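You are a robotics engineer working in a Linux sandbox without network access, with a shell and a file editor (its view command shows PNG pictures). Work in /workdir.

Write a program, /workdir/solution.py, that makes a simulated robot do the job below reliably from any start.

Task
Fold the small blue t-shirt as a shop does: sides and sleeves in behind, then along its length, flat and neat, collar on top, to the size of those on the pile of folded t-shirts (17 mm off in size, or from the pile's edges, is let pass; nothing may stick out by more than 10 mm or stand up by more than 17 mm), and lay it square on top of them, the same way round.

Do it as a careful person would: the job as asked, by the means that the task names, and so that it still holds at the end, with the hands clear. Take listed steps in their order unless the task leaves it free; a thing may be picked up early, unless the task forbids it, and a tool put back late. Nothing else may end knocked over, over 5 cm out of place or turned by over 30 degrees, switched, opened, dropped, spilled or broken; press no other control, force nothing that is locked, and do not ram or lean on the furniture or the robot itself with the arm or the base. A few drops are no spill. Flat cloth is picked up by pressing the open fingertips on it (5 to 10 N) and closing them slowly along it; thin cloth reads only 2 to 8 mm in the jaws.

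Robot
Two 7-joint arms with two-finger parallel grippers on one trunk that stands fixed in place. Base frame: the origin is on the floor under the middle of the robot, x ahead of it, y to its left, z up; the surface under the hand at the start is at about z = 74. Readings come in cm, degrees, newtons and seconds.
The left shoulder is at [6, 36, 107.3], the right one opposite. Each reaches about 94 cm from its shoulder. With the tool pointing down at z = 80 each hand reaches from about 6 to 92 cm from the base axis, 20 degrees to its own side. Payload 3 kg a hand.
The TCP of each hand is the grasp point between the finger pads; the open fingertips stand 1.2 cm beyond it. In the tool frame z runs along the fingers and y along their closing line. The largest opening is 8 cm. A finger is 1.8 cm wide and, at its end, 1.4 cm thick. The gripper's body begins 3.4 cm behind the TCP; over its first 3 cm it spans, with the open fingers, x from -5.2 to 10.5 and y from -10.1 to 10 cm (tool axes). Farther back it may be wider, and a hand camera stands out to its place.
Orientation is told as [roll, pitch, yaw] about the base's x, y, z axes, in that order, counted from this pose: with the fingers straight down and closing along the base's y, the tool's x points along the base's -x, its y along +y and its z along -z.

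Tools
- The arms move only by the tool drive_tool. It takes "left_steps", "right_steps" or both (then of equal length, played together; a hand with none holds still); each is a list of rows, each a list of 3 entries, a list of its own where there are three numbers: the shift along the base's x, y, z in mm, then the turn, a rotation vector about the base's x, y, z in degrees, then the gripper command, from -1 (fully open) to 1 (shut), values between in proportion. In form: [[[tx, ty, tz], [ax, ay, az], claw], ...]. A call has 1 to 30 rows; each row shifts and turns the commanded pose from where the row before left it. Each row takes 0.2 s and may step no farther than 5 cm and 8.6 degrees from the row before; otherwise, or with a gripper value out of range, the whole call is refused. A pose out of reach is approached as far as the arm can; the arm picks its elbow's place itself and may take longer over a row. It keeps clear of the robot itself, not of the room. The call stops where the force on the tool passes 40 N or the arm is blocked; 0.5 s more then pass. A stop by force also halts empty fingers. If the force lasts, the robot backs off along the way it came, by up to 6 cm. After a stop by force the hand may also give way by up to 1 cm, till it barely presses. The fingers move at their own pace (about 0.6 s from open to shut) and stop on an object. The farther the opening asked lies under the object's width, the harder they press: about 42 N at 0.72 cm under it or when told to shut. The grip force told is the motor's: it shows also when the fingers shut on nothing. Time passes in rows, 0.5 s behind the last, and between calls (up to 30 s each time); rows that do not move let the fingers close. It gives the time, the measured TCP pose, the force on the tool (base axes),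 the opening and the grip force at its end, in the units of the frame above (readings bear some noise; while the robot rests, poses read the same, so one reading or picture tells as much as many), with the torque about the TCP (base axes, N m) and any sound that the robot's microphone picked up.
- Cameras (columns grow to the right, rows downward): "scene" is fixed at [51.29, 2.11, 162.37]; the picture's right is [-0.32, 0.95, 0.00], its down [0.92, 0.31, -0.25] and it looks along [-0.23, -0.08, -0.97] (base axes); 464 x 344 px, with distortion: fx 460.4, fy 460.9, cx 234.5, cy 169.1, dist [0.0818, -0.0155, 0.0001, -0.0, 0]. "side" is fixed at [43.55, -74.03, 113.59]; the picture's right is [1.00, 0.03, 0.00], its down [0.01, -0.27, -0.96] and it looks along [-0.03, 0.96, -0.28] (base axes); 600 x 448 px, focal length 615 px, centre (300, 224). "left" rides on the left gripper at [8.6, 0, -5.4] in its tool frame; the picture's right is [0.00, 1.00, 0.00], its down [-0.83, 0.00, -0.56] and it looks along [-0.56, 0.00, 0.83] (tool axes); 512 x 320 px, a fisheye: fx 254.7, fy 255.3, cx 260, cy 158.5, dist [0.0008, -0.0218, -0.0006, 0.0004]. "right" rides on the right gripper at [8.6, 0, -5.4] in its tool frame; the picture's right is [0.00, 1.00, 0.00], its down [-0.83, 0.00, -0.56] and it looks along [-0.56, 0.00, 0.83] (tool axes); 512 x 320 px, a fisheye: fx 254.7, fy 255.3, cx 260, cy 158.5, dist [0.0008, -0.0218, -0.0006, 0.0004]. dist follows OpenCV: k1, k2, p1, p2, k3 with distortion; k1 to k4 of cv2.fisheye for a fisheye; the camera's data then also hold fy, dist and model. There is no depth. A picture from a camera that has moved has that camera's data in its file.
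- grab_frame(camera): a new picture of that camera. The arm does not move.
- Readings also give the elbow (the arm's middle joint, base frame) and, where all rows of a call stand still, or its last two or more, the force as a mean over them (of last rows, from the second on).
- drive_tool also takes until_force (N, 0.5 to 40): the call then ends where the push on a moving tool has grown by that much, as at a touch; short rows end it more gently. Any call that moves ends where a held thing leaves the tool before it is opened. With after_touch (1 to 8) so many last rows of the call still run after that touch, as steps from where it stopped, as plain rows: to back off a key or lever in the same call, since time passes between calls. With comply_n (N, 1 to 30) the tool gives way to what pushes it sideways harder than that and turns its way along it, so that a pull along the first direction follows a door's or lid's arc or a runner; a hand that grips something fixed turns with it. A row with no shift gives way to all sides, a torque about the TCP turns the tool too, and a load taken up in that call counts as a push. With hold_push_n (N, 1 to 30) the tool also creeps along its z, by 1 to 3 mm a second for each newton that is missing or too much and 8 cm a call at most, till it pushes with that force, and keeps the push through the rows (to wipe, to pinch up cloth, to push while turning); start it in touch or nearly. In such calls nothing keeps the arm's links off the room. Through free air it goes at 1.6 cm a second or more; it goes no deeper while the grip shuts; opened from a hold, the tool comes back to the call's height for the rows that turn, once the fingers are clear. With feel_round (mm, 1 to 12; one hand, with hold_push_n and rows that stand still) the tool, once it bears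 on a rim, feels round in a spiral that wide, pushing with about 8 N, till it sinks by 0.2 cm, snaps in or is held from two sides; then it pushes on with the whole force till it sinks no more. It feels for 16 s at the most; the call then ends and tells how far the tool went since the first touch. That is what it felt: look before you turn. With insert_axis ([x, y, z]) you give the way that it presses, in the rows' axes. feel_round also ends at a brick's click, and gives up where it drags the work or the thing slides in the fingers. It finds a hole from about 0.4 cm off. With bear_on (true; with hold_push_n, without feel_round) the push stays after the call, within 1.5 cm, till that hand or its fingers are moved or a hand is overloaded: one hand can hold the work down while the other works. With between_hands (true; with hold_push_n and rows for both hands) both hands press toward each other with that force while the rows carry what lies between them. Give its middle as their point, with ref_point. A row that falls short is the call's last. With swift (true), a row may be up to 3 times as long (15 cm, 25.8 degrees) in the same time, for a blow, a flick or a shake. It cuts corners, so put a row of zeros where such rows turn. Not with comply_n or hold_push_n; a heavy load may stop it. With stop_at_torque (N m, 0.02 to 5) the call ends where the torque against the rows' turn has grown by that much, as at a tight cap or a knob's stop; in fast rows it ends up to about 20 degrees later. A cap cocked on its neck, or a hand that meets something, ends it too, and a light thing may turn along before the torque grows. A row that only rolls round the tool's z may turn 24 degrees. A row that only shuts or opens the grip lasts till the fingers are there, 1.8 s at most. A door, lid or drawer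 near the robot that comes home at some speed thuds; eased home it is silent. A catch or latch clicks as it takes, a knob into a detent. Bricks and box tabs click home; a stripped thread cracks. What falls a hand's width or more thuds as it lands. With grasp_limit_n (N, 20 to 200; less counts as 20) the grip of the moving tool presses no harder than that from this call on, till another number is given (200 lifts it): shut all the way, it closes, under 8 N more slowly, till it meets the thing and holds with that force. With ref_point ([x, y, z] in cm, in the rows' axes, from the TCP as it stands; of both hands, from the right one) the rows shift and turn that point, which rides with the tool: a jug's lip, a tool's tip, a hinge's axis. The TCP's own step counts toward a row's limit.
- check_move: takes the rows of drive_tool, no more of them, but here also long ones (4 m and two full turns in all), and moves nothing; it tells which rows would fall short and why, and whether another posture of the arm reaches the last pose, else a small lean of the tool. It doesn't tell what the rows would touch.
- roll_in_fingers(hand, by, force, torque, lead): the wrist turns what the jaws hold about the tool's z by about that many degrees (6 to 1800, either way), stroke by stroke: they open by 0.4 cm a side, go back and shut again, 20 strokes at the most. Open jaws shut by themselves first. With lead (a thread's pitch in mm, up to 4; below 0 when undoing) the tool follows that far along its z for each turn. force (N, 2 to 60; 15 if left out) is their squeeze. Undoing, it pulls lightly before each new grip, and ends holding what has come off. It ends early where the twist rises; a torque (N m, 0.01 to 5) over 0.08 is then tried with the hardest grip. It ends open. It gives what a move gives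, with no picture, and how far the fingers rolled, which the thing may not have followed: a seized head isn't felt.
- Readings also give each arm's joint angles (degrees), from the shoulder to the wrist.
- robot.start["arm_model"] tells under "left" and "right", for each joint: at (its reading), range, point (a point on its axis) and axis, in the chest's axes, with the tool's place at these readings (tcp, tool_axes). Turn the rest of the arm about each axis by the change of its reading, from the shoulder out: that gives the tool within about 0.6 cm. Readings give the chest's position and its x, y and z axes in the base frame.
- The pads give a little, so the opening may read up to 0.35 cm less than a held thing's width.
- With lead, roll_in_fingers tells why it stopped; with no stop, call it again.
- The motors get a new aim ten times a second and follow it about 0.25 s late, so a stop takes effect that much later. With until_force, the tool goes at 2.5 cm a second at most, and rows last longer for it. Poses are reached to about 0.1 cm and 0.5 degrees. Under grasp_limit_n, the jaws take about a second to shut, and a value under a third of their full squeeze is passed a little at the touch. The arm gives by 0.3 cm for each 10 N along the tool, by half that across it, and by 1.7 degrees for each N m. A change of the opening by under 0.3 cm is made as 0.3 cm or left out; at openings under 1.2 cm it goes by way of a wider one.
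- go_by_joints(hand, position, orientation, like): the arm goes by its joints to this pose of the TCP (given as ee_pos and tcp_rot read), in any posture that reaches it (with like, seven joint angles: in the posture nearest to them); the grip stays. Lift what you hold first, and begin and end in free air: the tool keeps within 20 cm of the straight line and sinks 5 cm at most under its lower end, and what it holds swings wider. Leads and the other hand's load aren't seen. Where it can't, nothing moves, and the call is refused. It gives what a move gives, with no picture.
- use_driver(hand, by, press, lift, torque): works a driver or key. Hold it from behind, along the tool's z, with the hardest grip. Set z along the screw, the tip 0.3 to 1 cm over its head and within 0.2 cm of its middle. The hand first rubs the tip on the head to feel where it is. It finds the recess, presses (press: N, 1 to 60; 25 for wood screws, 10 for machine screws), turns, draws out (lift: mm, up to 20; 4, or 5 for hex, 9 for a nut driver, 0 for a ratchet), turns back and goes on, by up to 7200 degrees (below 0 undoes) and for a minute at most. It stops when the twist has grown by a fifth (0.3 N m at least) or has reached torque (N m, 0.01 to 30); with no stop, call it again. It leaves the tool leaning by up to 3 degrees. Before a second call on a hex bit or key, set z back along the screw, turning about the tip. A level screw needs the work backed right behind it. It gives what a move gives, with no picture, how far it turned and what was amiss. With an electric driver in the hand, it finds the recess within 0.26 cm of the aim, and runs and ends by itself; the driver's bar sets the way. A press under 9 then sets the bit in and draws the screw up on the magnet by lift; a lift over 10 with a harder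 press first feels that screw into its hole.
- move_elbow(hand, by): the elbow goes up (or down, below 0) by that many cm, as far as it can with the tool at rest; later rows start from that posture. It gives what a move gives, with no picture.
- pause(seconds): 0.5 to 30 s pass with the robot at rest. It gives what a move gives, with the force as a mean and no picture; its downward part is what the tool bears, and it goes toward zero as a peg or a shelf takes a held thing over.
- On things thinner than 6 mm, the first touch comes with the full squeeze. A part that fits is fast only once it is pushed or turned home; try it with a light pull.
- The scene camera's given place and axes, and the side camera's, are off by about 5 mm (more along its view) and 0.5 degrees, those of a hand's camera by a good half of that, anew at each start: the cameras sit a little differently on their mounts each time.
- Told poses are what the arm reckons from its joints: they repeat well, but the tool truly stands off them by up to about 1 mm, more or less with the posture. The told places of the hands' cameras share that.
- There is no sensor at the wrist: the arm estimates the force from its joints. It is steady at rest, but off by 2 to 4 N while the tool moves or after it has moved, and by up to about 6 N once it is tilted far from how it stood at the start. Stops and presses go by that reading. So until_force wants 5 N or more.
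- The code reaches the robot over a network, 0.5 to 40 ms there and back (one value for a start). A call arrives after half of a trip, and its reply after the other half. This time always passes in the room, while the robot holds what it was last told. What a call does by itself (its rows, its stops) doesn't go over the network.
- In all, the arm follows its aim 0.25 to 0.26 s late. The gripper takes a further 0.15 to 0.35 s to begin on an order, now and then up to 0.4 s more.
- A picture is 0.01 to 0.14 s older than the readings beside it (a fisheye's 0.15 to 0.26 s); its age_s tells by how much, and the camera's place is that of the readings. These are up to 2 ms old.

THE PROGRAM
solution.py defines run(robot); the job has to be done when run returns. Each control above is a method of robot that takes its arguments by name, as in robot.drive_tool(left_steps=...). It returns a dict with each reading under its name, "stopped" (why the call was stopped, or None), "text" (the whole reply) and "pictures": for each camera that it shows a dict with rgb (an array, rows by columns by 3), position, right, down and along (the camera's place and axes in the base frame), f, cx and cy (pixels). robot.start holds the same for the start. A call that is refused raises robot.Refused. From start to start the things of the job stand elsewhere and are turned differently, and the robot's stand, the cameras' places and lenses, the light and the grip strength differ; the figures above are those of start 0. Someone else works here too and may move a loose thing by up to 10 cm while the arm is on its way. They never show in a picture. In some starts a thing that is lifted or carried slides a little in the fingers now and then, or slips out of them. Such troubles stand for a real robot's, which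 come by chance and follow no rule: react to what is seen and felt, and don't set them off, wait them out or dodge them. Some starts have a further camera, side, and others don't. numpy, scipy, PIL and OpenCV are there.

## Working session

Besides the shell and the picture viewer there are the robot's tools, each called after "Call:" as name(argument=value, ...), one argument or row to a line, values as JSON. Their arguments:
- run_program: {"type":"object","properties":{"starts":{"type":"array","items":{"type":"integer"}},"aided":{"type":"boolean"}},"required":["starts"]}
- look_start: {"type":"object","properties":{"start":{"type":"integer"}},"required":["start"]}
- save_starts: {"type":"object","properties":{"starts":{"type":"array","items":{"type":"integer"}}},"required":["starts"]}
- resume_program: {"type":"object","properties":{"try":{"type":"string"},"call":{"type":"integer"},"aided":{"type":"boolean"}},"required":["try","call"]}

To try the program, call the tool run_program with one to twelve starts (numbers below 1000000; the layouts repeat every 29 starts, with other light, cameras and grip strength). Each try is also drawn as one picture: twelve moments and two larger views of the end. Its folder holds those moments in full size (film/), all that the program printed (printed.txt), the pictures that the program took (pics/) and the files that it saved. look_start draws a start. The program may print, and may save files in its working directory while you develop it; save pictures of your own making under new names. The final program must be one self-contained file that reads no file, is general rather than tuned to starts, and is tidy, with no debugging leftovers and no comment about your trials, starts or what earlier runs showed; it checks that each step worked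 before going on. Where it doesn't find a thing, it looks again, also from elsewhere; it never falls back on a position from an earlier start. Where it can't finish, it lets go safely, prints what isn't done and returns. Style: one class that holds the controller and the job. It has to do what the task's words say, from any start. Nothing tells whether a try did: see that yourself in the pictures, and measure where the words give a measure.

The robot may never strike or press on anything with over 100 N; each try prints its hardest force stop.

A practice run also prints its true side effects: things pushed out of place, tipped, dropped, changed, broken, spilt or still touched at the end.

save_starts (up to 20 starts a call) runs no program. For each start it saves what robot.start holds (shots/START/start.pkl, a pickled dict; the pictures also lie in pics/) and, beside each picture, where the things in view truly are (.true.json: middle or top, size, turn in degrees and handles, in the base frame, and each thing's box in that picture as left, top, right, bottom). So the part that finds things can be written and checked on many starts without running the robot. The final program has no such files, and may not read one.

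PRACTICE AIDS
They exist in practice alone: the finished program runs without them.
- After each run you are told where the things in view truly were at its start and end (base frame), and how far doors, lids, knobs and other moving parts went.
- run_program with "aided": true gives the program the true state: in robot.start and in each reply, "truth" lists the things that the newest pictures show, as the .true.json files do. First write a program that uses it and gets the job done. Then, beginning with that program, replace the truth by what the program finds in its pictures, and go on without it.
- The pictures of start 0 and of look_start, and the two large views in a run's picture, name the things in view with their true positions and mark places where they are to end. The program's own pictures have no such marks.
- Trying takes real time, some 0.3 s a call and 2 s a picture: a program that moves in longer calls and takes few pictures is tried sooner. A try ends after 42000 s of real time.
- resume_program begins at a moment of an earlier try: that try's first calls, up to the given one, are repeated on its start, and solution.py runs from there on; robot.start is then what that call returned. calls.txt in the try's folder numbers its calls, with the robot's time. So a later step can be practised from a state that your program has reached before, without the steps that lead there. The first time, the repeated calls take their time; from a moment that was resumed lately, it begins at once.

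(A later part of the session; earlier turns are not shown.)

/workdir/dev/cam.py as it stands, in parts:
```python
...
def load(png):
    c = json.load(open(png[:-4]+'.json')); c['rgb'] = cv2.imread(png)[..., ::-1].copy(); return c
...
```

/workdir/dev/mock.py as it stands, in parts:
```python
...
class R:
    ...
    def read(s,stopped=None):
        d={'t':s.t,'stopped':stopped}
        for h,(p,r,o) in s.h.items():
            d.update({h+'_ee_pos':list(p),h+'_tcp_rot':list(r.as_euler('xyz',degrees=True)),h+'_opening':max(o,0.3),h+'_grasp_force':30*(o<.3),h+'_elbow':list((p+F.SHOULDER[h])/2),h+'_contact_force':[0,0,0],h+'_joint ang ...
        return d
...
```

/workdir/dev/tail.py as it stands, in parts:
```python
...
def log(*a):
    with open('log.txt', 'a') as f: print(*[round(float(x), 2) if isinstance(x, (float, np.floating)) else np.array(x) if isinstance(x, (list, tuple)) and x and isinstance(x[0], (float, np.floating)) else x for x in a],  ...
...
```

```bash
cd /workdir && ls runs/018_start112 && cat runs/018_start112/printed.txt | tail -20 && tail -60 runs/018_start112/log.txt | cut -c1-330
```

```text
00look_left.pkl
00look_left.png
00look_right.pkl
00look_right.png
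00look_scene.pkl
00look_scene.png
00look_side.pkl
00look_side.png
01look_left.pkl
01look_left.png
01look_right.pkl
01look_right.png
01look_scene.pkl
01look_scene.png
01look_side.pkl
01look_side.png
02look_left.pkl
02look_left.png
02look_right.pkl
02look_right.png
03look_right.pkl
03look_right.png
04look_right.pkl
04look_right.png
05look_left.pkl
05look_left.png
05look_right.pkl
05look_right.png
06look_left.pkl
06look_left.png
06look_right.pkl
06look_right.png
07look_left.pkl
07look_left.png
07look_right.pkl
07look_right.png
08look_left.pkl
08look_left.png
08look_right.pkl
08look_right.png
09look_left.pkl
09look_left.png
09look_right.pkl
09look_right.png
10look_left.pkl
10look_left.png
10look_right.pkl
10look_right.png
11end_scene.pkl
11end_scene.png
11end_side.pkl
11end_side.png
calls.txt
film
film.png
log.txt
pics
printed.txt
solution.py
Not done: folding the shirt along its length, laying it square on the pile (stopped in row 4 (left hand): the arm was blocked (forearm on something outside); the commanded pose is now the measured one).
  t=67.0  |l [62.52, -5.7, 77.12] err[0.17 0.05 0.17] F[0.5, 0.6, 0.0] o0.27 g7 |r [34.75, 10.71, 76.58] err[-0.01  0.02  0.03] F[-0.4, 0.4, 2.2] o0.38 g31
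    J [32.1, 21.38, 120.51] [25.8, 51.9, 12.8, 86.8, -15.1, 43.3, 34.3] [21.49, -17.72, 129.41] [46.1, 32.9, 10.7, 125.1, -14.7, 23.1, 88.7]
  t=70.0  |l [62.01, -8.42, 84.06] err[ 0.14 -0.02  0.11] F[-0.9, 1.6, 0.6] o2.98 g0 |r [33.78, 8.14, 83.6] err[-0.05 -0.02  0.05] F[0.0, -0.1, 0.1] o2.99 g0
    J [30.29, 21.19, 123.41] [27.4, 46.3, 13.8, 85.4, -13.4, 49.8, 35.5] [18.09, -22.2, 134.3] [42.3, 19.9, 14.5, 132.9, -10.2, 28.1, 85.0]
fold_side left None
  t=73.2  |l [63.18, 12.3, 101.68] err[ 0.15 -0.03  0.22] F[-0.6, 1.1, 0.4] o4.05 g0 |r [37.83, -12.51, 101.54] err[-0.08  0.02  0.08] F[0.2, -0.2, -0.9] o3.98 g0
    J [25.0, 30.9, 133.4] [7.9, 22.8, 17.0, 94.6, -5.7, 75.4, 5.9] [3.41, -35.9, 139.9] [24.3, -18.6, 8.2, 145.8, 13.9, 60.6, 44.1]
  look 9
  Tblue [52.8 -0.4 74.7] [[30.9, 4.9, 75.7], [32.1, 9.4, 75.8], [61.9, -8.4, 75.5], [64.8, 0.5, 75.1]] [71.7 -7.2 74.2] top 76.3 [[67.9, -15.6, 74.5], [74.2, 1.6, 74.7], [33.9, 15.5, 75.3], [28.2, -0.9, 75.1]]
fit 2 [ 30.87   7.4  -19.87] 0.96 stray 0.38
side_is_in left True
better_place None
  t=77.9  |l [64.39, 11.34, 95.29] err[0.21 0.04 0.14] F[-1.0, 0.9, 0.4] o4.66 g0 |r [53.88, -16.88, 95.15] err[-0.1   0.03  0.  ] F[0.4, 1.2, 0.7] o4.59 g0
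    J [26.02, 33.29, 133.01] [-3.9, 24.7, 29.4, 106.6, -15.1, 52.3, -77.4] [15.69, -32.11, 138.2] [23.8, 4.1, -2.1, 132.8, 0.6, 43.1, -49.1]
  look 10
  Tblue [52.8 -0.4 74.7] [[30.9, 4.9, 75.7], [32.1, 9.4, 75.8], [61.9, -8.4, 75.5], [64.8, 0.5, 75.1]] [71.7 -7.2 74.2] top 76.3 [[67.9, -15.6, 74.5], [74.2, 1.6, 74.7], [33.9, 15.5, 75.3], [28.2, -0.9, 75.1]]
  Tred [ 51.5 -50.7  77.1] 6.0
fit 2 [ 30.76   7.53 -19.31] 0.99 stray 0.82
square_up [ 30.76   7.52 -19.25] [18.15 18.99]
  t=82.1  |l [72.93, 0.85, 75.51] err[0.2  0.04 0.31] F[-1.1, 2.2, 4.5] o4.66 g0 |r [67.75, -13.37, 75.49] err[-0.03 -0.02  0.29] F[-1.3, 0.5, 6.4] o4.58 g0
    J [37.99, 29.6, 106.71] [-1.5, 83.8, 60.8, 55.6, -65.3, 73.7, -61.6] [32.91, -25.81, 122.8] [21.3, 47.1, -1.7, 96.7, 6.4, 39.4, -55.6]
  t=85.0  |l [70.74, 1.57, 75.62] err[ 0.18 -0.    0.42] F[0.0, -0.4, 6.3] o0.42 g31 |r [65.64, -12.56, 75.62] err[0.03 0.03 0.42] F[1.2, 0.1, 7.1] o0.66 g21
    J [38.49, 32.89, 108.61] [-7.3, 80.4, 60.6, 67.3, -66.0, 70.4, -57.0] [32.0, -25.4, 124.0] [22.5, 44.7, -1.5, 101.5, 6.1, 36.8, -54.5]
pinch [(0.42, 30.9), (0.66, 20.7)]
  t=86.7  |l [68.98, 2.18, 82.99] err[0.19 0.04 0.13] F[-0.6, 1.6, 0.7] o0.40 g31 |r [63.77, -12.07, 82.74] err[-0.11 -0.04  0.01] F[-0.3, 1.0, 0.8] o0.62 g20
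    J [38.01, 36.89, 113.99] [-15.2, 71.5, 64.9, 81.2, -66.3, 69.4, -51.8] [28.01, -26.01, 129.29] [25.7, 33.1, -3.4, 110.2, 3.7, 36.8, -50.9]
  t=89.0  |l [52.93, 7.39, 92.99] err[0.16 0.05 0.14] F[-0.3, 0.0, -0.6] o0.40 g31 |r [48.15, -7.07, 92.56] err[ 0.01 -0.14  0.  ] F[-0.1, 0.2, 0.2] o0.62 g19
    J [30.8, 48.1, 124.8] [-43.4, 54.6, 83.3, 121.8, -61.2, 67.2, -39.0] [15.59, -29.41, 137.79] [34.8, 6.3, -0.3, 134.5, 0.3, 39.2, -36.6]
  t=90.9 stopped in row 3 (left hand): the arm was blocked; the commanded pose is now the measured one |l [47.15, 8.55, 92.43] err[0. 0. 0.] F[-1.1, 0.9, 0.6] o0.40 g31 |r [42.76, -5.16, 91.8] err[0. 0. 0.] F[1.0, -1.2, -1.0] o0.62 g19
    J [27.81, 49.6, 127.4] [-50.7, 49.7, 87.3, 133.5, -60.4, 61.4, -36.0] [13.5, -29.81, 138.52] [37.4, 2.7, 2.5, 140.8, 0.0, 36.5, -30.8]
STOP {'left': array([  34.98,   13.1 ,   77.35, -109.25,    0.  ,    0.  ,    0.  ]), 'right': array([30.68, -1.27, 77.35, 70.75,  0.  ,  0.  ,  0.  ])} stopped in row 3 (left hand): the arm was blocked; the commanded pose is now the measured one a turn about the tool's z of: [180.0, -180.0] / right joints allow a turn about the
elbow left
  t=92.5  |l [47.16, 8.55, 92.43] err[0.01 0.   0.  ] F[-1.2, 1.4, -0.5] o0.40 g31
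    J [19.21, 37.31, 137.09] [-42.3, 15.8, 75.1, 137.5, -24.3, 40.0, -59.2]
  t=94.6  |l [38.88, 11.71, 87.26] err[ 0.02 -0.13  0.06] F[-1.2, 0.3, -0.3] o0.40 g31 |r [34.37, -2.49, 87.04] err[-0.12  0.01  0.02] F[2.0, 0.5, 0.3] o0.62 g19
    J [15.59, 35.71, 138.48] [-57.6, 9.0, 90.4, 154.2, -20.1, 27.2, -58.4] [13.02, -28.31, 138.3] [42.0, 4.0, 7.6, 149.2, -0.9, 26.8, -20.4]
  t=95.7  |l [34.97, 12.91, 77.39] err[-0.01 -0.19  0.04] F[-0.9, 0.5, 1.9] o0.40 g31 |r [30.56, -1.22, 77.43] err[-0.12  0.05  0.08] F[1.3, 1.2, 1.4] o0.62 g20
    J [24.59, 34.5, 134.1] [-10.2, 22.1, 35.8, 154.0, -59.2, 14.8, -27.5] [17.89, -21.89, 134.21] [47.6, 19.8, 5.2, 149.3, -8.8, 11.1, -9.7]
  t=98.4  |l [32.48, 13.86, 84.37] err[ 0.07 -0.07  0.02] F[-0.9, 1.8, 0.1] o3.01 g0 |r [28.0, -0.37, 84.42] err[-0.11  0.06  0.07] F[0.3, 0.8, -0.1] o3.02 g0
    J [15.7, 37.88, 138.41] [-67.2, 12.2, 98.1, 164.2, -34.6, 21.1, -45.7] [12.6, -26.6, 137.89] [48.4, 6.0, 9.4, 152.8, -2.9, 21.5, -10.4]
fold_length None
  t=100.0 stopped in row 5 (left hand): the arm was blocked; the commanded pose is now the measured one |l [37.48, 28.05, 84.35] err[0. 0. 0.] F[-1.4, 0.8, -0.2] o3.01 g0 |r [37.03, -2.16, 84.32] err[0. 0. 0.] F[1.1, -0.3, 1.5] o3.02 g0
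    J [13.0, 47.4, 137.09] [-96.0, 21.3, 96.5, 165.4, -51.9, 27.5, -60.0] [16.0, -26.09, 136.79] [41.2, 10.9, 5.9, 145.1, -2.7, 24.4, -21.5]
STOP {'left': array([ 60.  ,  36.76, 101.15,   0.  ,   0.  ,   0.  ,   4.  ]), 'right': array([ 37.4 ,   4.43,  99.58, -17.96, -11.42,   3.7 ,   4.  ])} stopped in row 5 (left hand): the arm was blocked; the commanded pose is now the measured one low a turn about the tool's z of: [10.0, -200.0] / right joints allow a turn about 
  t=101.7 stopped in row 2 (left hand): the arm was blocked (forearm on something outside); the commanded pose is now the measured one |l [37.52, 28.47, 84.32] err[0. 0. 0.] F[-0.4, 1.4, -0.2] o3.01 g0 |r [37.22, -2.07, 84.38] err[0. 0. 0.] F[0.2, -0.6, -1.3] o3.02 g0
    J [12.81, 46.29, 137.6] [-97.9, 19.2, 98.5, 165.8, -48.8, 26.1, -62.7] [16.1, -26.11, 136.81] [41.0, 11.0, 5.9, 144.9, -2.6, 24.4, -21.7]
STOP {'left': array([ 42.71,  31.19,  87.95, -85.84,   0.  ,   0.  ,   3.21]), 'right': array([38.  , -2.33, 87.61, 51.74, -2.45,  0.79,  3.21])} stopped in row 2 (left hand): the arm was blocked (forearm on something outside); the commanded pose is now the measured one llow a turn about the tool's z of: [20.0, -200.0] / right j
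  t=102.9 stopped in row 4 (left hand): the arm was blocked (forearm on something outside); the commanded pose is now the measured one |l [39.5, 30.14, 85.49] err[0. 0. 0.] F[-2.1, 0.7, -0.3] o3.30 g0 |r [38.0, -2.36, 85.4] err[0. 0. 0.] F[-0.7, 0.4, -1.0] o3.33 g0
    J [11.9, 47.29, 137.39] [-101.9, 20.7, 100.0, 163.9, -47.8, 28.1, -59.1] [15.8, -26.61, 137.01] [40.3, 9.9, 5.7, 144.2, -0.2, 26.3, -18.4]
STOP {'left': array([ 42.71,  31.19,  87.95, -85.84,   0.  ,   0.  ,   3.21]), 'right': array([38.  , -2.33, 87.61, 51.74, -2.45,  0.79,  3.21])} stopped in row 4 (left hand): the arm was blocked (forearm on something outside); the commanded pose is now the measured one a turn about the tool's z of: [160.0, -200.0] / right joint
length_is_folded RAISED Mishap('stopped in row 4 (left hand): the arm was blocked (forearm on something outside); the commanded pose is now the measured one')
  t=105.3 stopped in row 3 (left hand): the arm was blocked (forearm on something outside); the commanded pose is now the measured one |l [39.43, 30.13, 85.78] err[0. 0. 0.] F[-1.4, 2.2, 0.9] o3.01 g0
    J [11.51, 46.19, 137.81] [-105.0, 19.1, 104.6, 164.1, -44.2, 28.2, -61.4]
STOP {'left': array([  39.5 ,   30.14,   94.49, -102.  ,    0.22,    0.06,    3.  ])} stopped in row 3 (left hand): the arm was blocked (forearm on something outside); the commanded pose is now the measured one llow a turn about the tool's z of: [160.0, -200.0] / the left forearm leant on something, up to 75 N / chest position: 
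  t=106.7 stopped in row 4 (left hand): the arm was blocked (forearm on something outside); the commanded pose is now the measured one |l [39.51, 30.0, 86.58] err[0. 0. 0.] F[-1.3, 1.4, -0.9] o3.01 g0
    J [10.7, 47.41, 137.62] [-107.5, 21.6, 106.7, 164.1, -45.1, 30.1, -60.6]
STOP {'left': array([  39.5 ,   30.14,   88.49, -102.  ,    0.22,    0.06,    3.  ])} stopped in row 4 (left hand): the arm was blocked (forearm on something outside); the commanded pose is now the measured one  a turn about the tool's z of: [160.0, -200.0] / the left forearm leant on something, up to 21 N / chest position: [0.0
  t=108.5 stopped in row 3 (left hand): the arm was blocked (forearm on something outside); the commanded pose is now the measured one |l [39.4, 30.2, 86.56] err[0. 0. 0.] F[-0.2, 1.2, 0.0] o3.01 g0
    J [10.5, 46.18, 137.99] [-110.3, 19.8, 110.0, 164.7, -42.1, 28.8, -62.9]
STOP {'left': array([  39.5 ,   30.14,   94.49, -102.  ,    0.22,    0.06,    3.  ])} stopped in row 3 (left hand): the arm was blocked (forearm on something outside); the commanded pose is now the measured one  turn about the tool's z of: [160.0, -200.0] / the left forearm leant on something, up to 44 N / chest position: [0.02,
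```

```bash
cd /workdir && cat > dev/jl.py <<'EOF'
import sys,re,glob,numpy as np
np.set_printoptions(precision=1,suppress=True,linewidth=220,floatmode='fixed')
def nums(l): return np.array([float(x) for x in re.findall(r'-?\d+\.?\d*',l)])
for d in sys.argv[1:]:
    L=open(d+'/log.txt').read().split('\n'); on=False; print('==',d)
    for i,l in enumerate(L):
        if l.startswith('side_is_in left True'): on=True
        if l.startswith('measure_folded blue') and on: break
        if on and l.startswith('square_up'): print('  ',l)
        if on and l.startswith('  t=') and '|l' in l and '|r' in l:
            a=[nums(x)[:3] for x in l.split('|')[1:]]; j=nums(L[i+1])
            print(l[:9],a[0],a[1],'El',j[:3],j[3:10].round().astype(int),'Er',j[10:13],j[13:20].round().astype(int))
EOF
python3 dev/jl.py runs/018_start{87,88,123,129,140,122} | cut -c1-220
```

```text
== runs/018_start87
  t=77.2  [59.2 12.4 95.1] [ 54.0 -16.8  95.2] El [ 21.5  32.4 135.8] [  1  15  23 119  -8  48 -71] Er [ 15.7 -32.0 138.2] [ 26   4  -4 133   0  43 -59]
   square_up [26.64  2.6  -9.14] [18.09 18.32]
  t=81.1  [69.4  3.2 75.5] [ 66.9 -11.4  75.5] El [ 37.5  31.2 114.6] [ -1  65  38  76 -42  56 -53] Er [ 32.6 -25.1 122.8] [ 23  47  -1  97   5  39 -62]
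  t=84.0  [67.2  3.5 75.6] [ 64.7 -10.8  75.7] El [ 37.1  32.1 116.5] [ -2  62  39  83 -42  54 -50] Er [ 31.8 -24.9 124.1] [ 23  44  -1 102   5  37 -62]
  t=85.0  [65.1  3.9 82.8] [ 62.7 -10.7  82.8] El [ 34.8  34.4 122.6] [ -8  51  43  95 -42  52 -47] Er [ 27.4 -25.3 129.5] [ 28  33  -4 111   4  36 -59]
  t=86.7  [48.4  6.2 92.9] [46.3 -8.4 92.7] El [ 21.0  36.5 136.3] [-32  18  67 132 -25  44 -46] Er [ 14.0 -30.5 138.5] [ 35   3  -1 139   0  38 -46]
  t=89.1  [29.7  8.7 77.3] [27.9 -5.9 77.4] El [ 23.6  30.9 134.3] [  2  21  34 155 -60  14  -6] Er [ 16.6 -23.4 135.5] [ 48  16   3 159 -10   5 -19]
  t=91.7  [27.1  9.1 84.3] [25.3 -5.6 84.4] El [ 15.8  36.1 138.5] [-57  12  99 165 -36  21 -23] Er [  9.9 -29.6 139.1] [ 48  -1  10 163   1  18 -23]
  t=93.7  [40.1 26.1 85.8] [38.0 -6.4 85.8] El [ 14.1  47.5 136.7] [-90  23  96 161 -49  30 -40] Er [ 14.5 -28.5 137.9] [ 39   6   4 149   2  26 -32]
  t=95.5  [40.0 26.2 86.0] [38.0 -6.5 85.9] El [ 13.6  46.3 137.3] [-93  20  99 162 -46  29 -42] Er [ 14.4 -28.6 138.0] [ 39   5   3 150   1  26 -30]
  t=97.4  [44.8 27.9 89.6] [38.0 -6.6 89.1] El [ 12.8  47.1 137.2] [-97  22 102 155 -38  36 -30] Er [ 12.4 -30.2 138.8] [ 39   1   3 148   5  33 -16]
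  t=99.2  [51.5 30.4 94.8] [38.0 -6.6 93.8] El [ 13.1  44.5 138.0] [-97  17 103 143 -24  44 -14] Er [ 10.1 -32.2 139.5] [ 38  -5   3 145   9  45   8]
  t=100.6 [58.3 32.8 99.9] [38.0 -6.6 98.4] El [ 15.2  40.5 138.3] [-80  10  84 128 -12  51   5] Er [  8.4 -33.5 139.8] [ 36  -9   4 141  10  55  34]
  t=101.8 [ 59.9  33.5 101.2] [33.5  0.7 99.6] El [ 15.9  41.0 138.0] [-73  11  78 124 -13  54  12] Er [  8.6 -31.9 139.6] [ 40  -6  10 136  13  57  50]
   square_up [ 35.23   1.14 173.31] [19.43 19.58]
== runs/018_start88
  t=85.8  [37.3 14.9 82.7] [61.0  9.8 82.6] El [ 15.8  31.3 138.1] [  6   5  26 160  -9  16  38] Er [ 28.5 -18.1 122.8] [38 47  2 85 -2 48 44]
  t=89.0  [40.2  9.5 83.6] [64.2  6.0 83.7] El [ 18.0  30.2 137.1] [ 11  10  25 150 -12  21  47] Er [ 29.5 -19.9 123.2] [34 46  3 85 -3 49 36]
  t=93.5  [60.9 22.8 95.1] [61.4 -7.0 95.1] El [ 20.5  35.0 136.5] [ -9  12  23 123  -6  46 -71] Er [ 24.3 -30.1 133.7] [  9  22  20 109  -9  51 -58]
   square_up [31.08  7.11  1.5 ] [19.24 19.13]
  t=96.9  [72.9 15.6 75.4] [73.4  0.8 75.5] El [ 36.9  34.1 117.8] [ -3  58  25  82 -26  50 -59] Er [ 36.1 -24.1 111.4] [ 17  69  17  58 -12  56 -61]
  t=103.7 [70.7 15.5 75.6] [71.1  0.8 75.6] El [ 36.3  35.1 119.5] [ -5  55  27  89 -29  47 -56] Er [ 35.4 -23.3 113.6] [ 20  65  15  64 -14  56 -57]
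  t=104.7 [68.7 15.4 83.1] [69.2  0.7 82.9] El [ 32.9  35.8 125.9] [ -8  42  29 100 -28  45 -54] Er [ 33.2 -24.6 121.2] [ 18  51  15  80 -15  51 -54]
  t=106.4 [51.5 14.6 93.3] [52.2 -0.2 92.9] El [ 16.6  33.6 138.1] [-19   6  44 136  -7  40 -59] Er [ 21.4 -28.3 135.0] [ 16  18  22 119 -10  45 -48]
  t=108.6 [32.4 13.7 77.4] [33.5 -1.1 77.3] El [ 21.9  31.0 135.4] [  7  16  21 159 -50   8 -11] Er [ 21.3 -23.7 133.4] [ 33  23  15 145 -24  14 -23]
  t=111.0 [29.8 13.5 84.3] [30.8 -1.2 84.3] El [  6.6  29.2 139.2] [ -6  -9  56 168  23  18 -61] Er [ 14.9 -27.5 137.6] [ 27   8  26 151  -9  22 -30]
  t=115.4 [ 60.1  39.5 101.1] [37.9  6.6 99.5] El [ 15.7  37.5 138.4] [-35   3  31 124  -2  53  -2] Er [ 14.8 -27.8 137.7] [ 26   7  25 120   6  61  45]
   square_up [ 39.05   7.07 182.68] [19.45 19.48]
== runs/018_start123
  t=88.7  [63.2 21.4 95.2] [63.6 -8.5 95.1] El [ 22.4  34.1 135.5] [ -2  16  17 117  -6  48 -70] Er [ 24.8 -29.4 133.2] [ 14  23  13 106  -6  52 -62]
   square_up [33.1   5.7   1.13] [18.49 18.55]
  t=92.1  [75.0 13.9 75.5] [75.1 -0.9 75.7] El [ 36.8  30.0 116.4] [  7  60  14  74 -14  51 -65] Er [ 36.6 -25.4 111.4] [ 15  69  16  59  -3  53 -68]
  t=99.6  [72.8 13.8 75.6] [72.9 -0.8 75.7] El [ 37.3  34.9 116.7] [ -6  61  32  80 -34  52 -54] Er [ 35.5 -23.0 112.8] [ 21  66  10  61  -9  57 -60]
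  t=100.7 [70.8 13.8 83.0] [70.9 -1.0 82.7] El [ 34.4  36.3 123.4] [-10  48  34  93 -33  49 -51] Er [ 33.3 -24.0 120.6] [ 21  51  10  77 -10  52 -58]
  t=103.0 [53.8 13.0 93.1] [54.3 -1.7 92.6] El [ 19.8  35.4 136.9] [-25  13  50 130 -15  42 -53] Er [ 21.7 -27.7 134.7] [ 21  19  15 117  -7  45 -51]
  t=104.9 [34.7 12.2 77.4] [35.7 -2.5 77.3] El [ 23.5  32.0 134.6] [  0  20  28 155 -50  12 -12] Er [ 21.2 -23.7 133.4] [ 34  22  11 145 -17  14 -30]
  t=107.2 [32.2 12.2 84.4] [33.0 -2.7 84.2] El [  9.1  29.0 139.1] [-22  -5  68 164  16  18 -58] Er [ 15.0 -27.5 137.5] [ 30   8  19 151  -7  22 -35]
  t=112.2 [ 60.0  38.0 101.2] [40.1  5.2 99.6] El [ 15.7  37.8 138.4] [-48   4  46 124  -4  53   1] Er [ 14.9 -27.8 137.6] [ 30   7  18 120   7  62  42]
   square_up [ 41.08   5.57 182.49] [18.42 18.74]
== runs/018_start129
  t=86.1  [37.6 16.4 82.6] [60.9  9.2 82.7] El [ 15.8  32.0 138.2] [ -1   5  31 161  -8  16  30] Er [ 29.0 -19.2 123.3] [34 46  6 87 -6 47 50]
  t=90.0  [42.2 11.8 83.8] [65.4  4.7 83.7] El [ 18.7  31.5 137.0] [  2  11  30 149 -13  22  36] Er [ 30.4 -21.0 123.0] [30 47  6 84 -5 50 45]
  t=94.5  [64.6 22.1 95.2] [60.8 -7.9 95.2] El [ 23.8  36.5 134.7] [-15  20  30 114 -13  50 -75] Er [ 23.9 -31.0 134.2] [  5  21  23 111 -10  50 -49]
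   square_up [32.46 11.   -6.88] [18.74 18.45]
  t=97.6  [74.8 13.5 75.5] [73.1 -1.6 75.5] El [ 37.2  31.4 115.8] [  3  61  21  73 -23  54 -68] Er [ 36.2 -24.6 112.6] [ 16  67  17  61 -16  57 -50]
  t=104.3 [72.6 13.7 75.6] [70.8 -1.3 75.6] El [ 36.7  32.5 117.9] [  0  57  23  82 -25  50 -66] Er [ 35.7 -25.0 115.1] [ 16  62  17  70 -16  54 -48]
  t=105.4 [70.6 14.0 83.0] [68.9 -1.1 82.9] El [ 33.6  33.8 124.6] [ -3  44  25  94 -24  47 -64] Er [ 33.3 -26.0 122.1] [ 15  49  18  84 -17  50 -45]
  t=107.7 [53.7 15.6 93.1] [52.3  0.5 92.8] El [ 18.1  33.8 137.6] [-13   8  36 133  -8  41 -68] Er [ 22.0 -28.4 134.7] [ 14  19  25 118 -11  45 -37]
  t=109.7 [34.8 17.4 77.4] [33.7  2.3 77.4] El [ 21.7  32.1 135.6] [  6  16  17 160 -44   6 -31] Er [ 22.5 -23.2 132.4] [ 31  26  19 140 -26  18 -10]
  t=112.0 [32.1 17.7 84.4] [31.1  2.6 84.3] El [  7.6  30.4 139.4] [ -3  -8  43 169  17  21 -74] Er [ 16.9 -26.4 136.5] [ 25  13  30 145 -14  25 -16]
  t=117.1 [ 59.9  42.0 101.2] [39.3  9.3 99.6] El [ 15.8  37.7 138.4] [-29   3  23 124  -1  53  -6] Er [ 16.7 -26.8 136.8] [ 25  12  27 116   6  60  54]
   square_up [ 40.64   8.99 175.28] [18.65 18.87]
== runs/018_start140
  t=70.8  [28.2  8.1 82.7] [52.3  4.2 82.7] El [ 12.6  29.3 138.6] [ 17   2  33 164  -5  14  55] Er [ 24.8 -21.7 129.9] [ 35  32   6 113  -5  36  45]
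  t=74.9  [37.3  6.6 83.7] [61.4  2.6 83.7] El [ 17.6  29.8 137.2] [  9  10  31 150 -14  22  53] Er [ 28.4 -22.1 126.5] [30 39  5 97 -5 44 38]
  t=78.9  [58.2 19.6 95.2] [ 58.4 -10.3  95.2] El [ 19.1  34.1 137.2] [ -7  10  24 126  -5  46 -69] Er [ 21.3 -31.5 135.8] [  6  15  21 118  -8  48 -58]
   square_up [28.38  4.56  0.03] [18.77 19.19]
  t=82.2  [70.2 11.9 75.5] [70.3 -3.0 75.5] El [ 36.1  31.8 119.4] [  2  55  22  87 -23  47 -57] Er [ 35.6 -25.5 116.4] [ 16  60  15  74 -15  52 -56]
  t=84.9  [68.0 11.8 75.6] [68.0 -2.9 75.6] El [ 35.4  32.1 121.0] [  2  51  22  93 -23  44 -56] Er [ 34.9 -25.7 118.5] [ 16  56  16  82 -15  48 -54]
  t=86.0  [65.9 11.9 83.0] [66.1 -3.0 82.9] El [ 31.7  32.9 127.2] [ -1  39  24 104 -22  42 -54] Er [ 31.9 -26.9 124.9] [ 15  43  16  94 -16  46 -52]
  t=87.7  [48.9 11.5 93.2] [49.3 -3.5 92.9] El [ 15.3  32.2 138.4] [ -7   4  36 138  -3  40 -58] Er [ 18.6 -29.7 136.8] [ 12  12  24 128  -7  42 -48]
  t=89.7  [29.9 11.0 77.5] [30.7 -3.8 77.5] El [ 20.7  29.0 135.6] [ 16  16  19 160 -46   7 -10] Er [ 20.4 -25.1 134.5] [ 30  19  16 152 -29  11 -16]
  t=92.8  [27.2 11.1 84.5] [28.0 -3.9 84.5] El [  6.1  29.6 139.3] [  5  -8  51 168  21  18 -54] Er [ 12.1 -28.8 138.6] [ 21   3  34 158  -4  20 -31]
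  t=97.2  [ 60.0  36.8 101.2] [35.2  3.8 99.8] El [ 15.6  36.8 138.5] [-29   3  28 125  -1  53   0] Er [ 11.3 -29.6 138.9] [ 18   0  32 128  10  60  44]
   square_up [ 35.06   3.83 180.33] [19.64 18.78]
== runs/018_start122
  t=83.7  [39.6 16.7 82.7] [61.8  7.0 82.8] El [ 16.8  32.1 137.9] [  1   6  26 158 -11  17  24] Er [ 28.9 -19.6 123.9] [34 45  4 89 -3 46 54]
  t=87.4  [42.7 13.7 83.7] [64.8  4.0 83.7] El [ 18.6  32.1 137.2] [ -1  10  30 150 -14  22  27] Er [ 29.8 -20.9 123.8] [31 45  3 87 -3 48 50]
  t=91.1  [66.2 21.2 95.1] [58.7 -7.8 95.2] El [ 25.4  37.3 133.6] [-18  24  34 110 -17  52 -80] Er [ 22.2 -30.6 135.1] [  9  18  20 115  -8  49 -42]
   square_up [ 33.15  14.48 -14.84] [17.82 19.2 ]
  t=94.1  [75.6 11.0 75.5] [71.7 -3.4 75.6] El [ 37.5  30.4 113.7] [  4  65  24  67 -26  57 -74] Er [ 35.8 -25.5 115.5] [ 16  61  15  71 -13  52 -44]
  t=100.8 [73.4 11.5 75.6] [69.5 -2.8 75.6] El [ 37.1  31.6 116.3] [  2  60  24  76 -27  53 -72] Er [ 35.2 -25.6 117.4] [ 16  58  15  78 -13  49 -42]
  t=102.2 [71.5 12.0 82.9] [67.7 -2.4 82.8] El [ 34.3  33.3 123.3] [ -2  47  27  90 -26  48 -70] Er [ 32.5 -26.0 123.6] [ 16  46  15  89 -14  48 -39]
  t=104.5 [55.1 16.1 92.9] [51.5  1.5 92.7] El [ 19.2  34.5 137.1] [-16  11  38 131 -10  41 -76] Er [ 21.6 -27.5 134.7] [ 19  19  22 118 -10  46 -29]
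  t=107.2 [36.9 20.3 77.5] [33.6  5.9 77.5] El [ 22.1  33.9 135.6] [ -1  16  17 160 -45   7 -45] Er [ 22.3 -21.3 131.5] [ 36  28  18 134 -23  21  -2]
  t=109.4 [34.3 21.1 84.4] [30.9  6.5 84.5] El [  8.1  30.1 139.4] [-15  -9  49 168  20  21 -90] Er [ 17.6 -24.4 135.5] [ 32  16  25 138 -15  28  -5]
  t=114.0 [ 60.0  42.0 101.2] [39.9 12.0 99.8] El [ 15.7  38.1 138.4] [-39   4  33 124  -3  53  -5] Er [ 17.6 -25.3 135.9] [ 32  15  22 111   6  60  63]
   square_up [ 40.95  12.39 167.44] [18.86 18.04]
```

```bash
cd /workdir && python3 dev/jl.py runs/018_start{127,119,133,106,114} | cut -c1-220; python3 -c "
import pickle
s=pickle.load(open('shots/0/start.pkl','rb')); 
import pprint; pprint.pprint(s['arm_model'],width=200,compact=True); print(s['text'][:2500])"
```

```text
== runs/018_start127
  t=73.7  [38.8 16.6 82.7] [60.8  6.6 82.7] El [ 16.3  32.1 138.0] [  0   6  29 159  -9  16  22] Er [ 28.6 -20.0 124.7] [34 43  4 92 -4 45 55]
  t=76.8  [43.3 15.1 83.8] [65.3  5.0 83.8] El [ 18.6  32.7 137.3] [ -5  10  31 151 -13  22  23] Er [ 30.1 -20.6 122.9] [31 47  4 84 -4 50 52]
  t=80.6  [67.0 22.3 95.3] [59.1 -6.7 95.2] El [ 25.9  38.0 133.1] [-20  25  36 108 -18  53 -80] Er [ 22.9 -30.4 134.7] [  8  19  22 113  -9  50 -40]
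   square_up [ 33.93  15.62 -14.57] [17.99 18.53]
  t=83.6  [76.2 12.4 75.5] [72.3 -2.1 75.4] El [ 37.7  31.1 113.4] [  2  66  25  66 -27  58 -74] Er [ 36.0 -25.0 114.1] [ 16  64  16  66 -14  54 -43]
  t=86.4  [74.0 12.8 75.7] [70.1 -1.6 75.5] El [ 37.2  32.3 116.1] [  0  61  25  76 -28  54 -72] Er [ 35.5 -25.2 116.2] [ 16  60  16  74 -14  51 -41]
  t=87.5  [72.1 13.4 82.9] [68.3 -1.1 82.8] El [ 34.6  34.1 123.0] [ -4  48  28  89 -27  50 -71] Er [ 33.0 -25.7 122.6] [ 16  48  16  85 -15  50 -38]
  t=89.8  [55.8 17.2 92.9] [52.3  2.6 92.6] El [ 19.7  35.4 136.9] [-21  12  42 130 -12  42 -76] Er [ 22.5 -27.1 134.1] [ 19  21  22 115 -11  46 -28]
  t=91.8  [37.6 21.5 77.5] [34.4  6.9 77.5] El [ 22.4  34.9 135.5] [ -6  16  20 160 -45   8 -47] Er [ 22.8 -21.0 131.0] [ 35  29  18 132 -24  22  -1]
  t=95.0  [34.9 22.2 84.5] [31.7  7.5 84.4] El [  8.1  30.1 139.3] [-18  -9  50 168  20  21 -93] Er [ 18.4 -24.0 135.0] [ 32  18  26 136 -16  29  -4]
  t=99.5  [ 59.9  42.0 101.2] [40.6 13.1 99.7] El [ 15.7  38.2 138.4] [-41   4  35 124  -2  54  -4] Er [ 18.4 -24.7 135.3] [ 32  17  22 108   6  61  64]
   square_up [ 40.87  13.1  168.46] [18.77 18.32]
== runs/018_start119
  t=76.7  [39.6 16.1 82.6] [62.8  9.2 82.7] El [ 17.0  31.9 137.8] [  3   7  25 158 -10  16  32] Er [ 29.5 -18.7 121.9] [35 49  5 82 -5 50 48]
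  t=80.3  [42.9 13.9 83.7] [65.6  5.5 83.6] El [ 18.7  32.2 137.2] [ -2  10  30 150 -14  21  30] Er [ 30.2 -20.1 122.4] [32 48  3 82 -3 50 48]
  t=84.1  [65.9 22.9 95.1] [60.1 -6.7 95.2] El [ 24.8  37.2 134.0] [-17  22  31 111 -15  51 -79] Er [ 23.5 -30.3 134.3] [  9  20  21 111  -9  50 -45]
   square_up [32.94 13.73 -9.88] [17.56 19.28]
  t=87.1  [75.4 13.9 75.5] [72.7 -0.9 75.5] El [ 37.5  32.0 115.1] [  1  63  23  71 -25  55 -71] Er [ 35.9 -24.2 112.8] [ 18  66  16  62 -14  57 -47]
  t=93.8  [73.0 14.2 75.6] [70.4 -0.5 75.6] El [ 36.9  32.8 117.5] [  0  58  24  80 -26  51 -69] Er [ 35.5 -24.4 115.2] [ 17  62  16  70 -14  53 -46]
  t=95.3  [71.2 14.6 82.7] [68.6 -0.3 82.5] El [ 33.9  34.2 124.1] [ -4  46  26  93 -25  47 -68] Er [ 33.1 -25.2 121.9] [ 17  49  16  83 -15  50 -42]
  t=96.9  [54.9 17.1 92.6] [52.5  2.2 92.2] El [ 19.0  34.6 137.2] [-16  10  37 132 -10  40 -72] Er [ 22.7 -27.3 134.0] [ 18  21  22 115 -11  46 -33]
  t=99.6  [36.9 19.8 77.4] [34.7  4.9 77.5] El [ 22.2  33.5 135.6] [  0  16  17 160 -41   7 -42] Er [ 22.7 -21.9 131.6] [ 34  28  18 135 -24  20  -8]
  t=101.8 [34.2 20.1 84.4] [32.1  5.3 84.4] El [  8.6  30.7 139.4] [-10  -8  44 169  17  19 -83] Er [ 17.9 -25.0 135.7] [ 30  16  26 140 -15  27 -12]
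  t=106.1 [ 59.9  42.0 101.1] [40.2 11.7 99.7] El [ 15.7  37.8 138.4] [-32   3  26 124  -2  53  -5] Er [ 17.9 -25.3 135.7] [ 31  15  22 110   5  62  59]
   square_up [ 41.71  11.58 171.44] [18.5  18.13]
== runs/018_start133
  t=70.9  [58.6 -2.5 82.6] [34.8 -7.4 82.6] El [ 28.5  23.5 127.4] [ 26  38  12 103 -11  40  46] Er [ 16.2 -28.7 137.5] [ 23   8  20 155  -9  18  49]
  t=74.0  [61.7 -1.0 83.6] [37.7 -6.0 83.7] El [ 29.3  24.0 126.9] [ 24  39  11  99 -10  43  42] Er [ 17.2 -28.6 137.1] [ 21  10  21 149 -10  22  48]
  t=77.9  [58.1 11.9 95.1] [ 59.4 -18.0  95.2] El [ 21.1  32.8 136.1] [ -3  14  28 121  -9  47 -56] Er [ 20.0 -32.9 136.6] [  3  12  16 123  -4  46 -71]
   square_up [28.55 -4.5   2.62] [17.97 18.98]
  t=80.9  [69.9  4.7 75.5] [ 70.6 -10.0  75.5] El [ 36.0  27.9 117.2] [ 10  59  21  79 -21  50 -51] Er [ 35.3 -28.1 119.3] [ 12  54  12  84 -12  47 -65]
  t=87.5  [67.7  4.5 75.6] [ 68.3 -10.0  75.6] El [ 35.5  28.2 119.0] [  9  55  21  85 -22  47 -50] Er [ 34.6 -28.3 121.1] [ 12  51  12  91 -12  44 -64]
  t=89.0  [65.7  4.6 82.8] [ 66.4 -10.3  82.8] El [ 32.3  29.2 125.4] [  8  43  23  97 -22  45 -47] Er [ 31.0 -29.2 127.2] [ 11  38  13 102 -12  41 -62]
  t=91.3  [48.6  3.3 93.1] [ 49.7 -11.4  92.8] El [ 18.5  30.5 137.0] [  4  11  33 129  -9  42 -43] Er [ 15.8 -31.5 138.1] [  9   5  20 136  -3  39 -61]
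  t=93.2  [29.7  1.9 77.4] [ 31.0 -12.7  77.4] El [ 21.4  25.1 133.9] [ 26  21  22 149 -36  13  -6] Er [ 19.6 -27.9 135.9] [ 26  14   9 162 -32   4 -26]
  t=95.3  [27.0  1.9 84.3] [ 28.4 -12.9  84.3] El [ 13.4  28.5 138.2] [ 14   5  42 156 -10  20 -22] Er [  7.4 -30.6 139.5] [ 13  -7  37 169  14  20 -56]
  t=99.6  [ 59.9  28.1 101.1] [35.3 -4.8 99.6] El [ 16.0  35.2 138.4] [-12   4  21 124  -2  53   9] Er [  5.3 -31.2 139.6] [  8 -12  36 140  16  61  29]
   square_up [ 36.3   -4.91 184.55] [19.16 19.27]
== runs/018_start106
  t=67.8  [66.8 20.2 95.1] [66.3 -9.8 95.1] El [ 25.3  34.2 133.6] [ -2  22  19 108  -9  51 -70] Er [ 27.1 -31.1 131.7] [  5  28  21 100 -12  54 -59]
   square_up [36.75  5.48 -0.69] [18.83 19.05]
  t=71.1  [78.8 12.4 75.5] [78.6 -2.5 75.7] El [ 37.8  29.8 111.3] [  7  69  17  57 -11  58 -71] Er [ 37.0 -25.9 105.8] [ 13  79  22  40  -8  61 -69]
  t=74.1  [76.5 12.3 75.6] [76.4 -2.5 75.7] El [ 37.2  29.0 114.0] [  9  64  14  66 -14  56 -66] Er [ 37.2 -26.9 110.4] [ 11  71  22  56  -9  54 -66]
  t=75.8  [74.5 12.3 82.8] [74.4 -2.5 82.8] El [ 35.8  33.6 120.5] [ -3  53  30  81 -30  54 -57] Er [ 35.2 -25.3 117.4] [ 16  58  15  67 -15  58 -56]
  t=78.1  [57.7 12.2 92.8] [57.9 -2.6 92.6] El [ 22.9  35.0 135.2] [-15  19  41 122 -18  45 -54] Er [ 24.6 -29.1 133.3] [ 11  24  23 111 -12  48 -48]
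  t=80.0  [38.8 12.0 77.3] [39.2 -2.9 77.3] El [ 24.5  31.7 133.9] [  3  22  25 150 -42  13 -23] Er [ 24.0 -25.6 132.5] [ 23  25  17 140 -26  17 -26]
  t=82.1  [36.1 12.0 84.2] [36.6 -2.9 84.2] El [ 14.6  31.6 138.5] [-15   4  51 159  -9  19 -46] Er [ 17.7 -28.4 136.8] [ 17  12  28 147 -13  24 -33]
  t=86.2  [ 60.1  37.6 101.1] [44.0  4.8 99.5] El [ 15.7  37.5 138.4] [-41   4  40 125  -3  53   1] Er [ 17.9 -27.9 136.6] [ 20  12  26 114   3  64  44]
   square_up [ 44.02   5.6  180.22] [18.74 19.27]
== runs/018_start114
  t=86.4  [65.0 19.8 95.2] [ 64.8 -10.2  95.3] El [ 23.9  33.7 134.5] [  0  19  16 112  -7  50 -71] Er [ 25.0 -29.4 133.1] [ 15  23   9 105  -4  52 -63]
   square_up [35.28  5.01 -0.01] [18.05 19.59]
  t=90.9  [77.0 12.5 75.5] [76.9 -2.5 75.7] El [ 37.3  29.2 113.4] [  8  65  15  64 -15  56 -66] Er [ 37.0 -26.0 110.1] [ 14  71  15  54   1  54 -72]
  t=98.0  [74.7 12.3 75.6] [74.7 -2.4 75.7] El [ 37.3  31.6 115.6] [  2  62  23  73 -24  53 -61] Er [ 36.0 -24.2 112.4] [ 19  67  10  60  -4  55 -65]
  t=99.4  [72.8 12.4 83.0] [72.8 -2.5 82.8] El [ 35.1  34.1 122.1] [ -4  50  30  86 -29  51 -55] Er [ 33.7 -24.0 119.8] [ 21  53   7  74  -7  54 -60]
  t=101.7 [55.8 12.0 93.1] [56.1 -2.9 92.7] El [ 21.4  34.7 136.1] [-16  16  42 126 -15  44 -54] Er [ 21.9 -27.3 134.5] [ 24  19  10 116  -4  46 -54]
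  t=103.8 [37.1 11.7 77.4] [37.6 -3.3 77.5] El [ 23.8  31.3 134.3] [  4  20  25 152 -42  12 -21] Er [ 21.4 -23.9 133.4] [ 34  22   9 144 -14  14 -34]
  t=106.5 [34.4 11.6 84.4] [34.9 -3.4 84.4] El [ 12.7  30.8 138.8] [-16   1  56 161  -1  18 -49] Er [ 15.4 -27.6 137.5] [ 31   8  16 150  -6  22 -37]
  t=111.4 [ 60.0  37.2 101.2] [42.2  4.2 99.7] El [ 15.5  37.2 138.5] [-41   3  40 125  -3  52   1] Er [ 15.6 -27.7 137.4] [ 31   8  15 118   7  62  41]
   square_up [ 42.72   3.89 181.95] [19.68 18.87]
{'left': {'at': [18.37, 5.83, 5.33, 123.01, -0.68, 51.16, 24.04],
          'axis': [[0.0, 0.0, -1.0], [0.3151, 0.949, 0.0], [-0.0964, 0.032, -0.9948], [0.4016, 0.9158, -0.0094], [-0.7112, 0.3183, 0.6268], [0.4084, 0.9128, -0.0001], [-0.0003, 0.0003, 1.0]],
          'point': [[6.0, 36.0, 0.0], [6.0, 36.0, 0.0], [9.05, 34.99, 31.44], [16.56, 31.68, 30.6], [48.63, 17.44, 12.96], [48.63, 17.44, 12.96], [56.67, 13.84, 2.27]],
          'range': [[-164.0, 164.0], [-99.0, 99.0], [-164.0, 164.0], [6.0, 174.0], [-164.0, 164.0], [-33.0, 179.0], [-209.0, 119.0]],
          'slides': [False, False, False, False, False, False, False],
          'tcp': [56.67, 13.84, -7.73],
          'tool_axes': [[-1.0, 0.0011, -0.0003], [0.0011, 1.0, -0.0003], [0.0003, -0.0003, -1.0]]},
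 'right': {'at': [7.65, -4.01, 5.03, 130.36, 0.45, 53.63, 12.42],
           'axis': [[0.0, 0.0, 1.0], [-0.1331, 0.9911, 0.0], [-0.0693, -0.0093, 0.9976], [-0.2192, 0.9757, -0.0061], [0.7865, 0.173, -0.5928], [-0.2146, 0.9767, 0.0003], [0.0001, 0.0003, -1.0]],
           'point': [[6.0, -36.0, 0.0], [6.0, -36.0, 0.0], [3.81, -36.29, 31.52], [11.84, -34.49, 32.1], [46.8, -26.73, 15.98], [46.8, -26.73, 15.98], [55.4, -24.84, 5.28]],
           'range': [[-164.0, 164.0], [-99.0, 99.0], [-164.0, 164.0], [6.0, 174.0], [-164.0, 164.0], [-33.0, 179.0], [-209.0, 119.0]],
           'slides': [False, False, False, False, False, False, False],
           'tcp': [55.4, -24.84, -4.72],
           'tool_axes': [[-1.0, 0.0005, -0.0001], [0.0005, 1.0, 0.0003], [0.0001, 0.0003, -1.0]]}}
t: 0.0
left_ee_pos: [56.68, 13.84, 99.56]
left_tcp_rot: [0.0, 0.0, -0.1]
left_contact_force: [0.0, 0.0, 0.0]
left_wrist_torque: [0.0, 0.0, 0.0]
left_opening: 8.01
left_grasp_force: 0.1
left_joint angles: [18.4, 5.8, 5.3, 123.0, -0.7, 51.2, 24.0]
left_elbow: [16.6, 31.71, 137.89]
right_ee_pos: [55.38, -24.87, 102.58]
right_tcp_rot: [0.0, 0.0, -0.1]
right_contact_force: [0.0, 0.0, 0.0]
right_wrist_torque: [0.0, 0.0, 0.0]
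right_opening: 8.01
right_grasp_force: 0.1
right_joint angles: [7.6, -4.0, 5.0, 130.4, 0.5, 53.6, 12.4]
right_elbow: [11.79, -34.52, 139.39]
chest position: [-0.01, 0.02, 107.29]
chest axes: [[1.0, -0.0004, 0.0], [0.0004, 1.0, 0.0], [0.0, 0.0, 1.0]]
```

```bash
cd /workdir && grep -n -A14 "^square_up \[33.1 " runs/018_start123/log.txt | cut -c1-260; grep -n "" runs/018_start123/calls.txt | sed -n 55,75p | cut -c1-250
```

```text
128:square_up [33.1   5.7   1.13] [18.49 18.55]
129-  t=92.1  |l [75.0, 13.9, 75.55] err[ 0.08 -0.12  0.32] F[-1.8, 0.6, 6.4] o4.45 g0 |r [75.06, -0.91, 75.73] err[-0.15  0.06  0.34] F[-2.4, 0.3, 7.1] o4.48 g0
130-    J [36.81, 30.01, 116.4] [7.4, 59.5, 13.8, 74.3, -13.8, 51.4, -64.7] [36.59, -25.39, 111.38] [15.0, 68.6, 16.2, 58.7, -3.1, 53.1, -68.3]
131-  t=99.6  |l [72.78, 13.8, 75.63] err[ 0.16 -0.18  0.4 ] F[0.5, -0.5, 7.4] o0.68 g16 |r [72.88, -0.81, 75.71] err[-0.03  0.21  0.48] F[-0.1, 1.6, 10.3] o0.72 g14
132-    J [37.31, 34.9, 116.68] [-6.0, 60.6, 31.6, 80.5, -33.9, 52.5, -53.9] [35.51, -22.99, 112.81] [21.3, 66.0, 10.0, 60.8, -8.8, 57.3, -60.5]
133-pinch [(0.68, 15.5), (0.72, 14.2)]
134-  t=100.7  |l [70.8, 13.81, 83.0] err[ 0.05 -0.09  0.04] F[0.3, -1.4, 0.3] o0.61 g14 |r [70.9, -1.02, 82.74] err[-0.18  0.07 -0.09] F[-0.2, 2.1, 0.1] o0.65 g12
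135-    J [34.41, 36.3, 123.4] [-9.9, 47.9, 34.2, 93.2, -33.1, 49.2, -51.3] [33.31, -24.01, 120.61] [20.9, 51.4, 10.0, 77.4, -9.9, 52.0, -57.8]
136-  t=103.0  |l [53.75, 13.04, 93.08] err[ 0.   -0.14  0.03] F[0.2, -0.8, 1.4] o0.61 g14 |r [54.29, -1.74, 92.56] err[-0.09  0.06 -0.19] F[-0.4, 1.4, -0.3] o0.65 g12
137-    J [19.81, 35.39, 136.9] [-24.7, 13.2, 50.5, 130.4, -14.8, 42.0, -52.8] [21.71, -27.7, 134.71] [20.8, 18.6, 15.1, 117.3, -6.8, 45.0, -51.2]
138-  t=104.9  |l [34.74, 12.22, 77.42] err[-0.13 -0.17  0.04] F[0.2, -0.4, 2.4] o0.65 g15 |r [35.66, -2.49, 77.32] err[-0.18  0.09 -0.06] F[-1.0, 1.7, 2.0] o0.65 g12
139-    J [23.51, 31.99, 134.6] [0.5, 19.8, 27.7, 154.8, -50.3, 11.5, -12.5] [21.2, -23.7, 133.42] [34.5, 22.3, 10.6, 144.9, -17.2, 13.6, -30.1]
140-  t=107.2  |l [32.16, 12.19, 84.42] err[-0.02 -0.08  0.04] F[0.2, 0.5, -0.7] o3.04 g0 |r [33.02, -2.67, 84.19] err[-0.13  0.02 -0.19] F[-0.7, 0.5, 0.5] o3.04 g0
141-    J [9.1, 29.01, 139.09] [-21.6, -5.0, 67.8, 164.1, 15.7, 18.4, -57.5] [14.99, -27.49, 137.5] [30.4, 8.0, 19.2, 150.9, -6.8, 21.6, -35.4]
142-fold_length None
55:55 84.5 s drive_tool
56:56 84.5 s grab_frame
57:57 84.5 s grab_frame
58:58 88.7 s drive_tool
59:59 88.7 s grab_frame
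60:60 88.7 s grab_frame
61:61 92.1 s drive_tool
62:62 99.6 s drive_tool
63:63 100.7 s drive_tool
64:64 103.0 s drive_tool
65:65 104.9 s drive_tool
66:66 107.2 s drive_tool
67:67 112.2 s drive_tool
68:68 113.3 s drive_tool
69:69 113.3 s grab_frame
70:70 116.5 s drive_tool
71:71 116.5 s grab_frame
72:72 122.9 s drive_tool
73:73 129.5 s drive_tool
74:74 131.8 s drive_tool
75:75 133.6 s drive_tool
```

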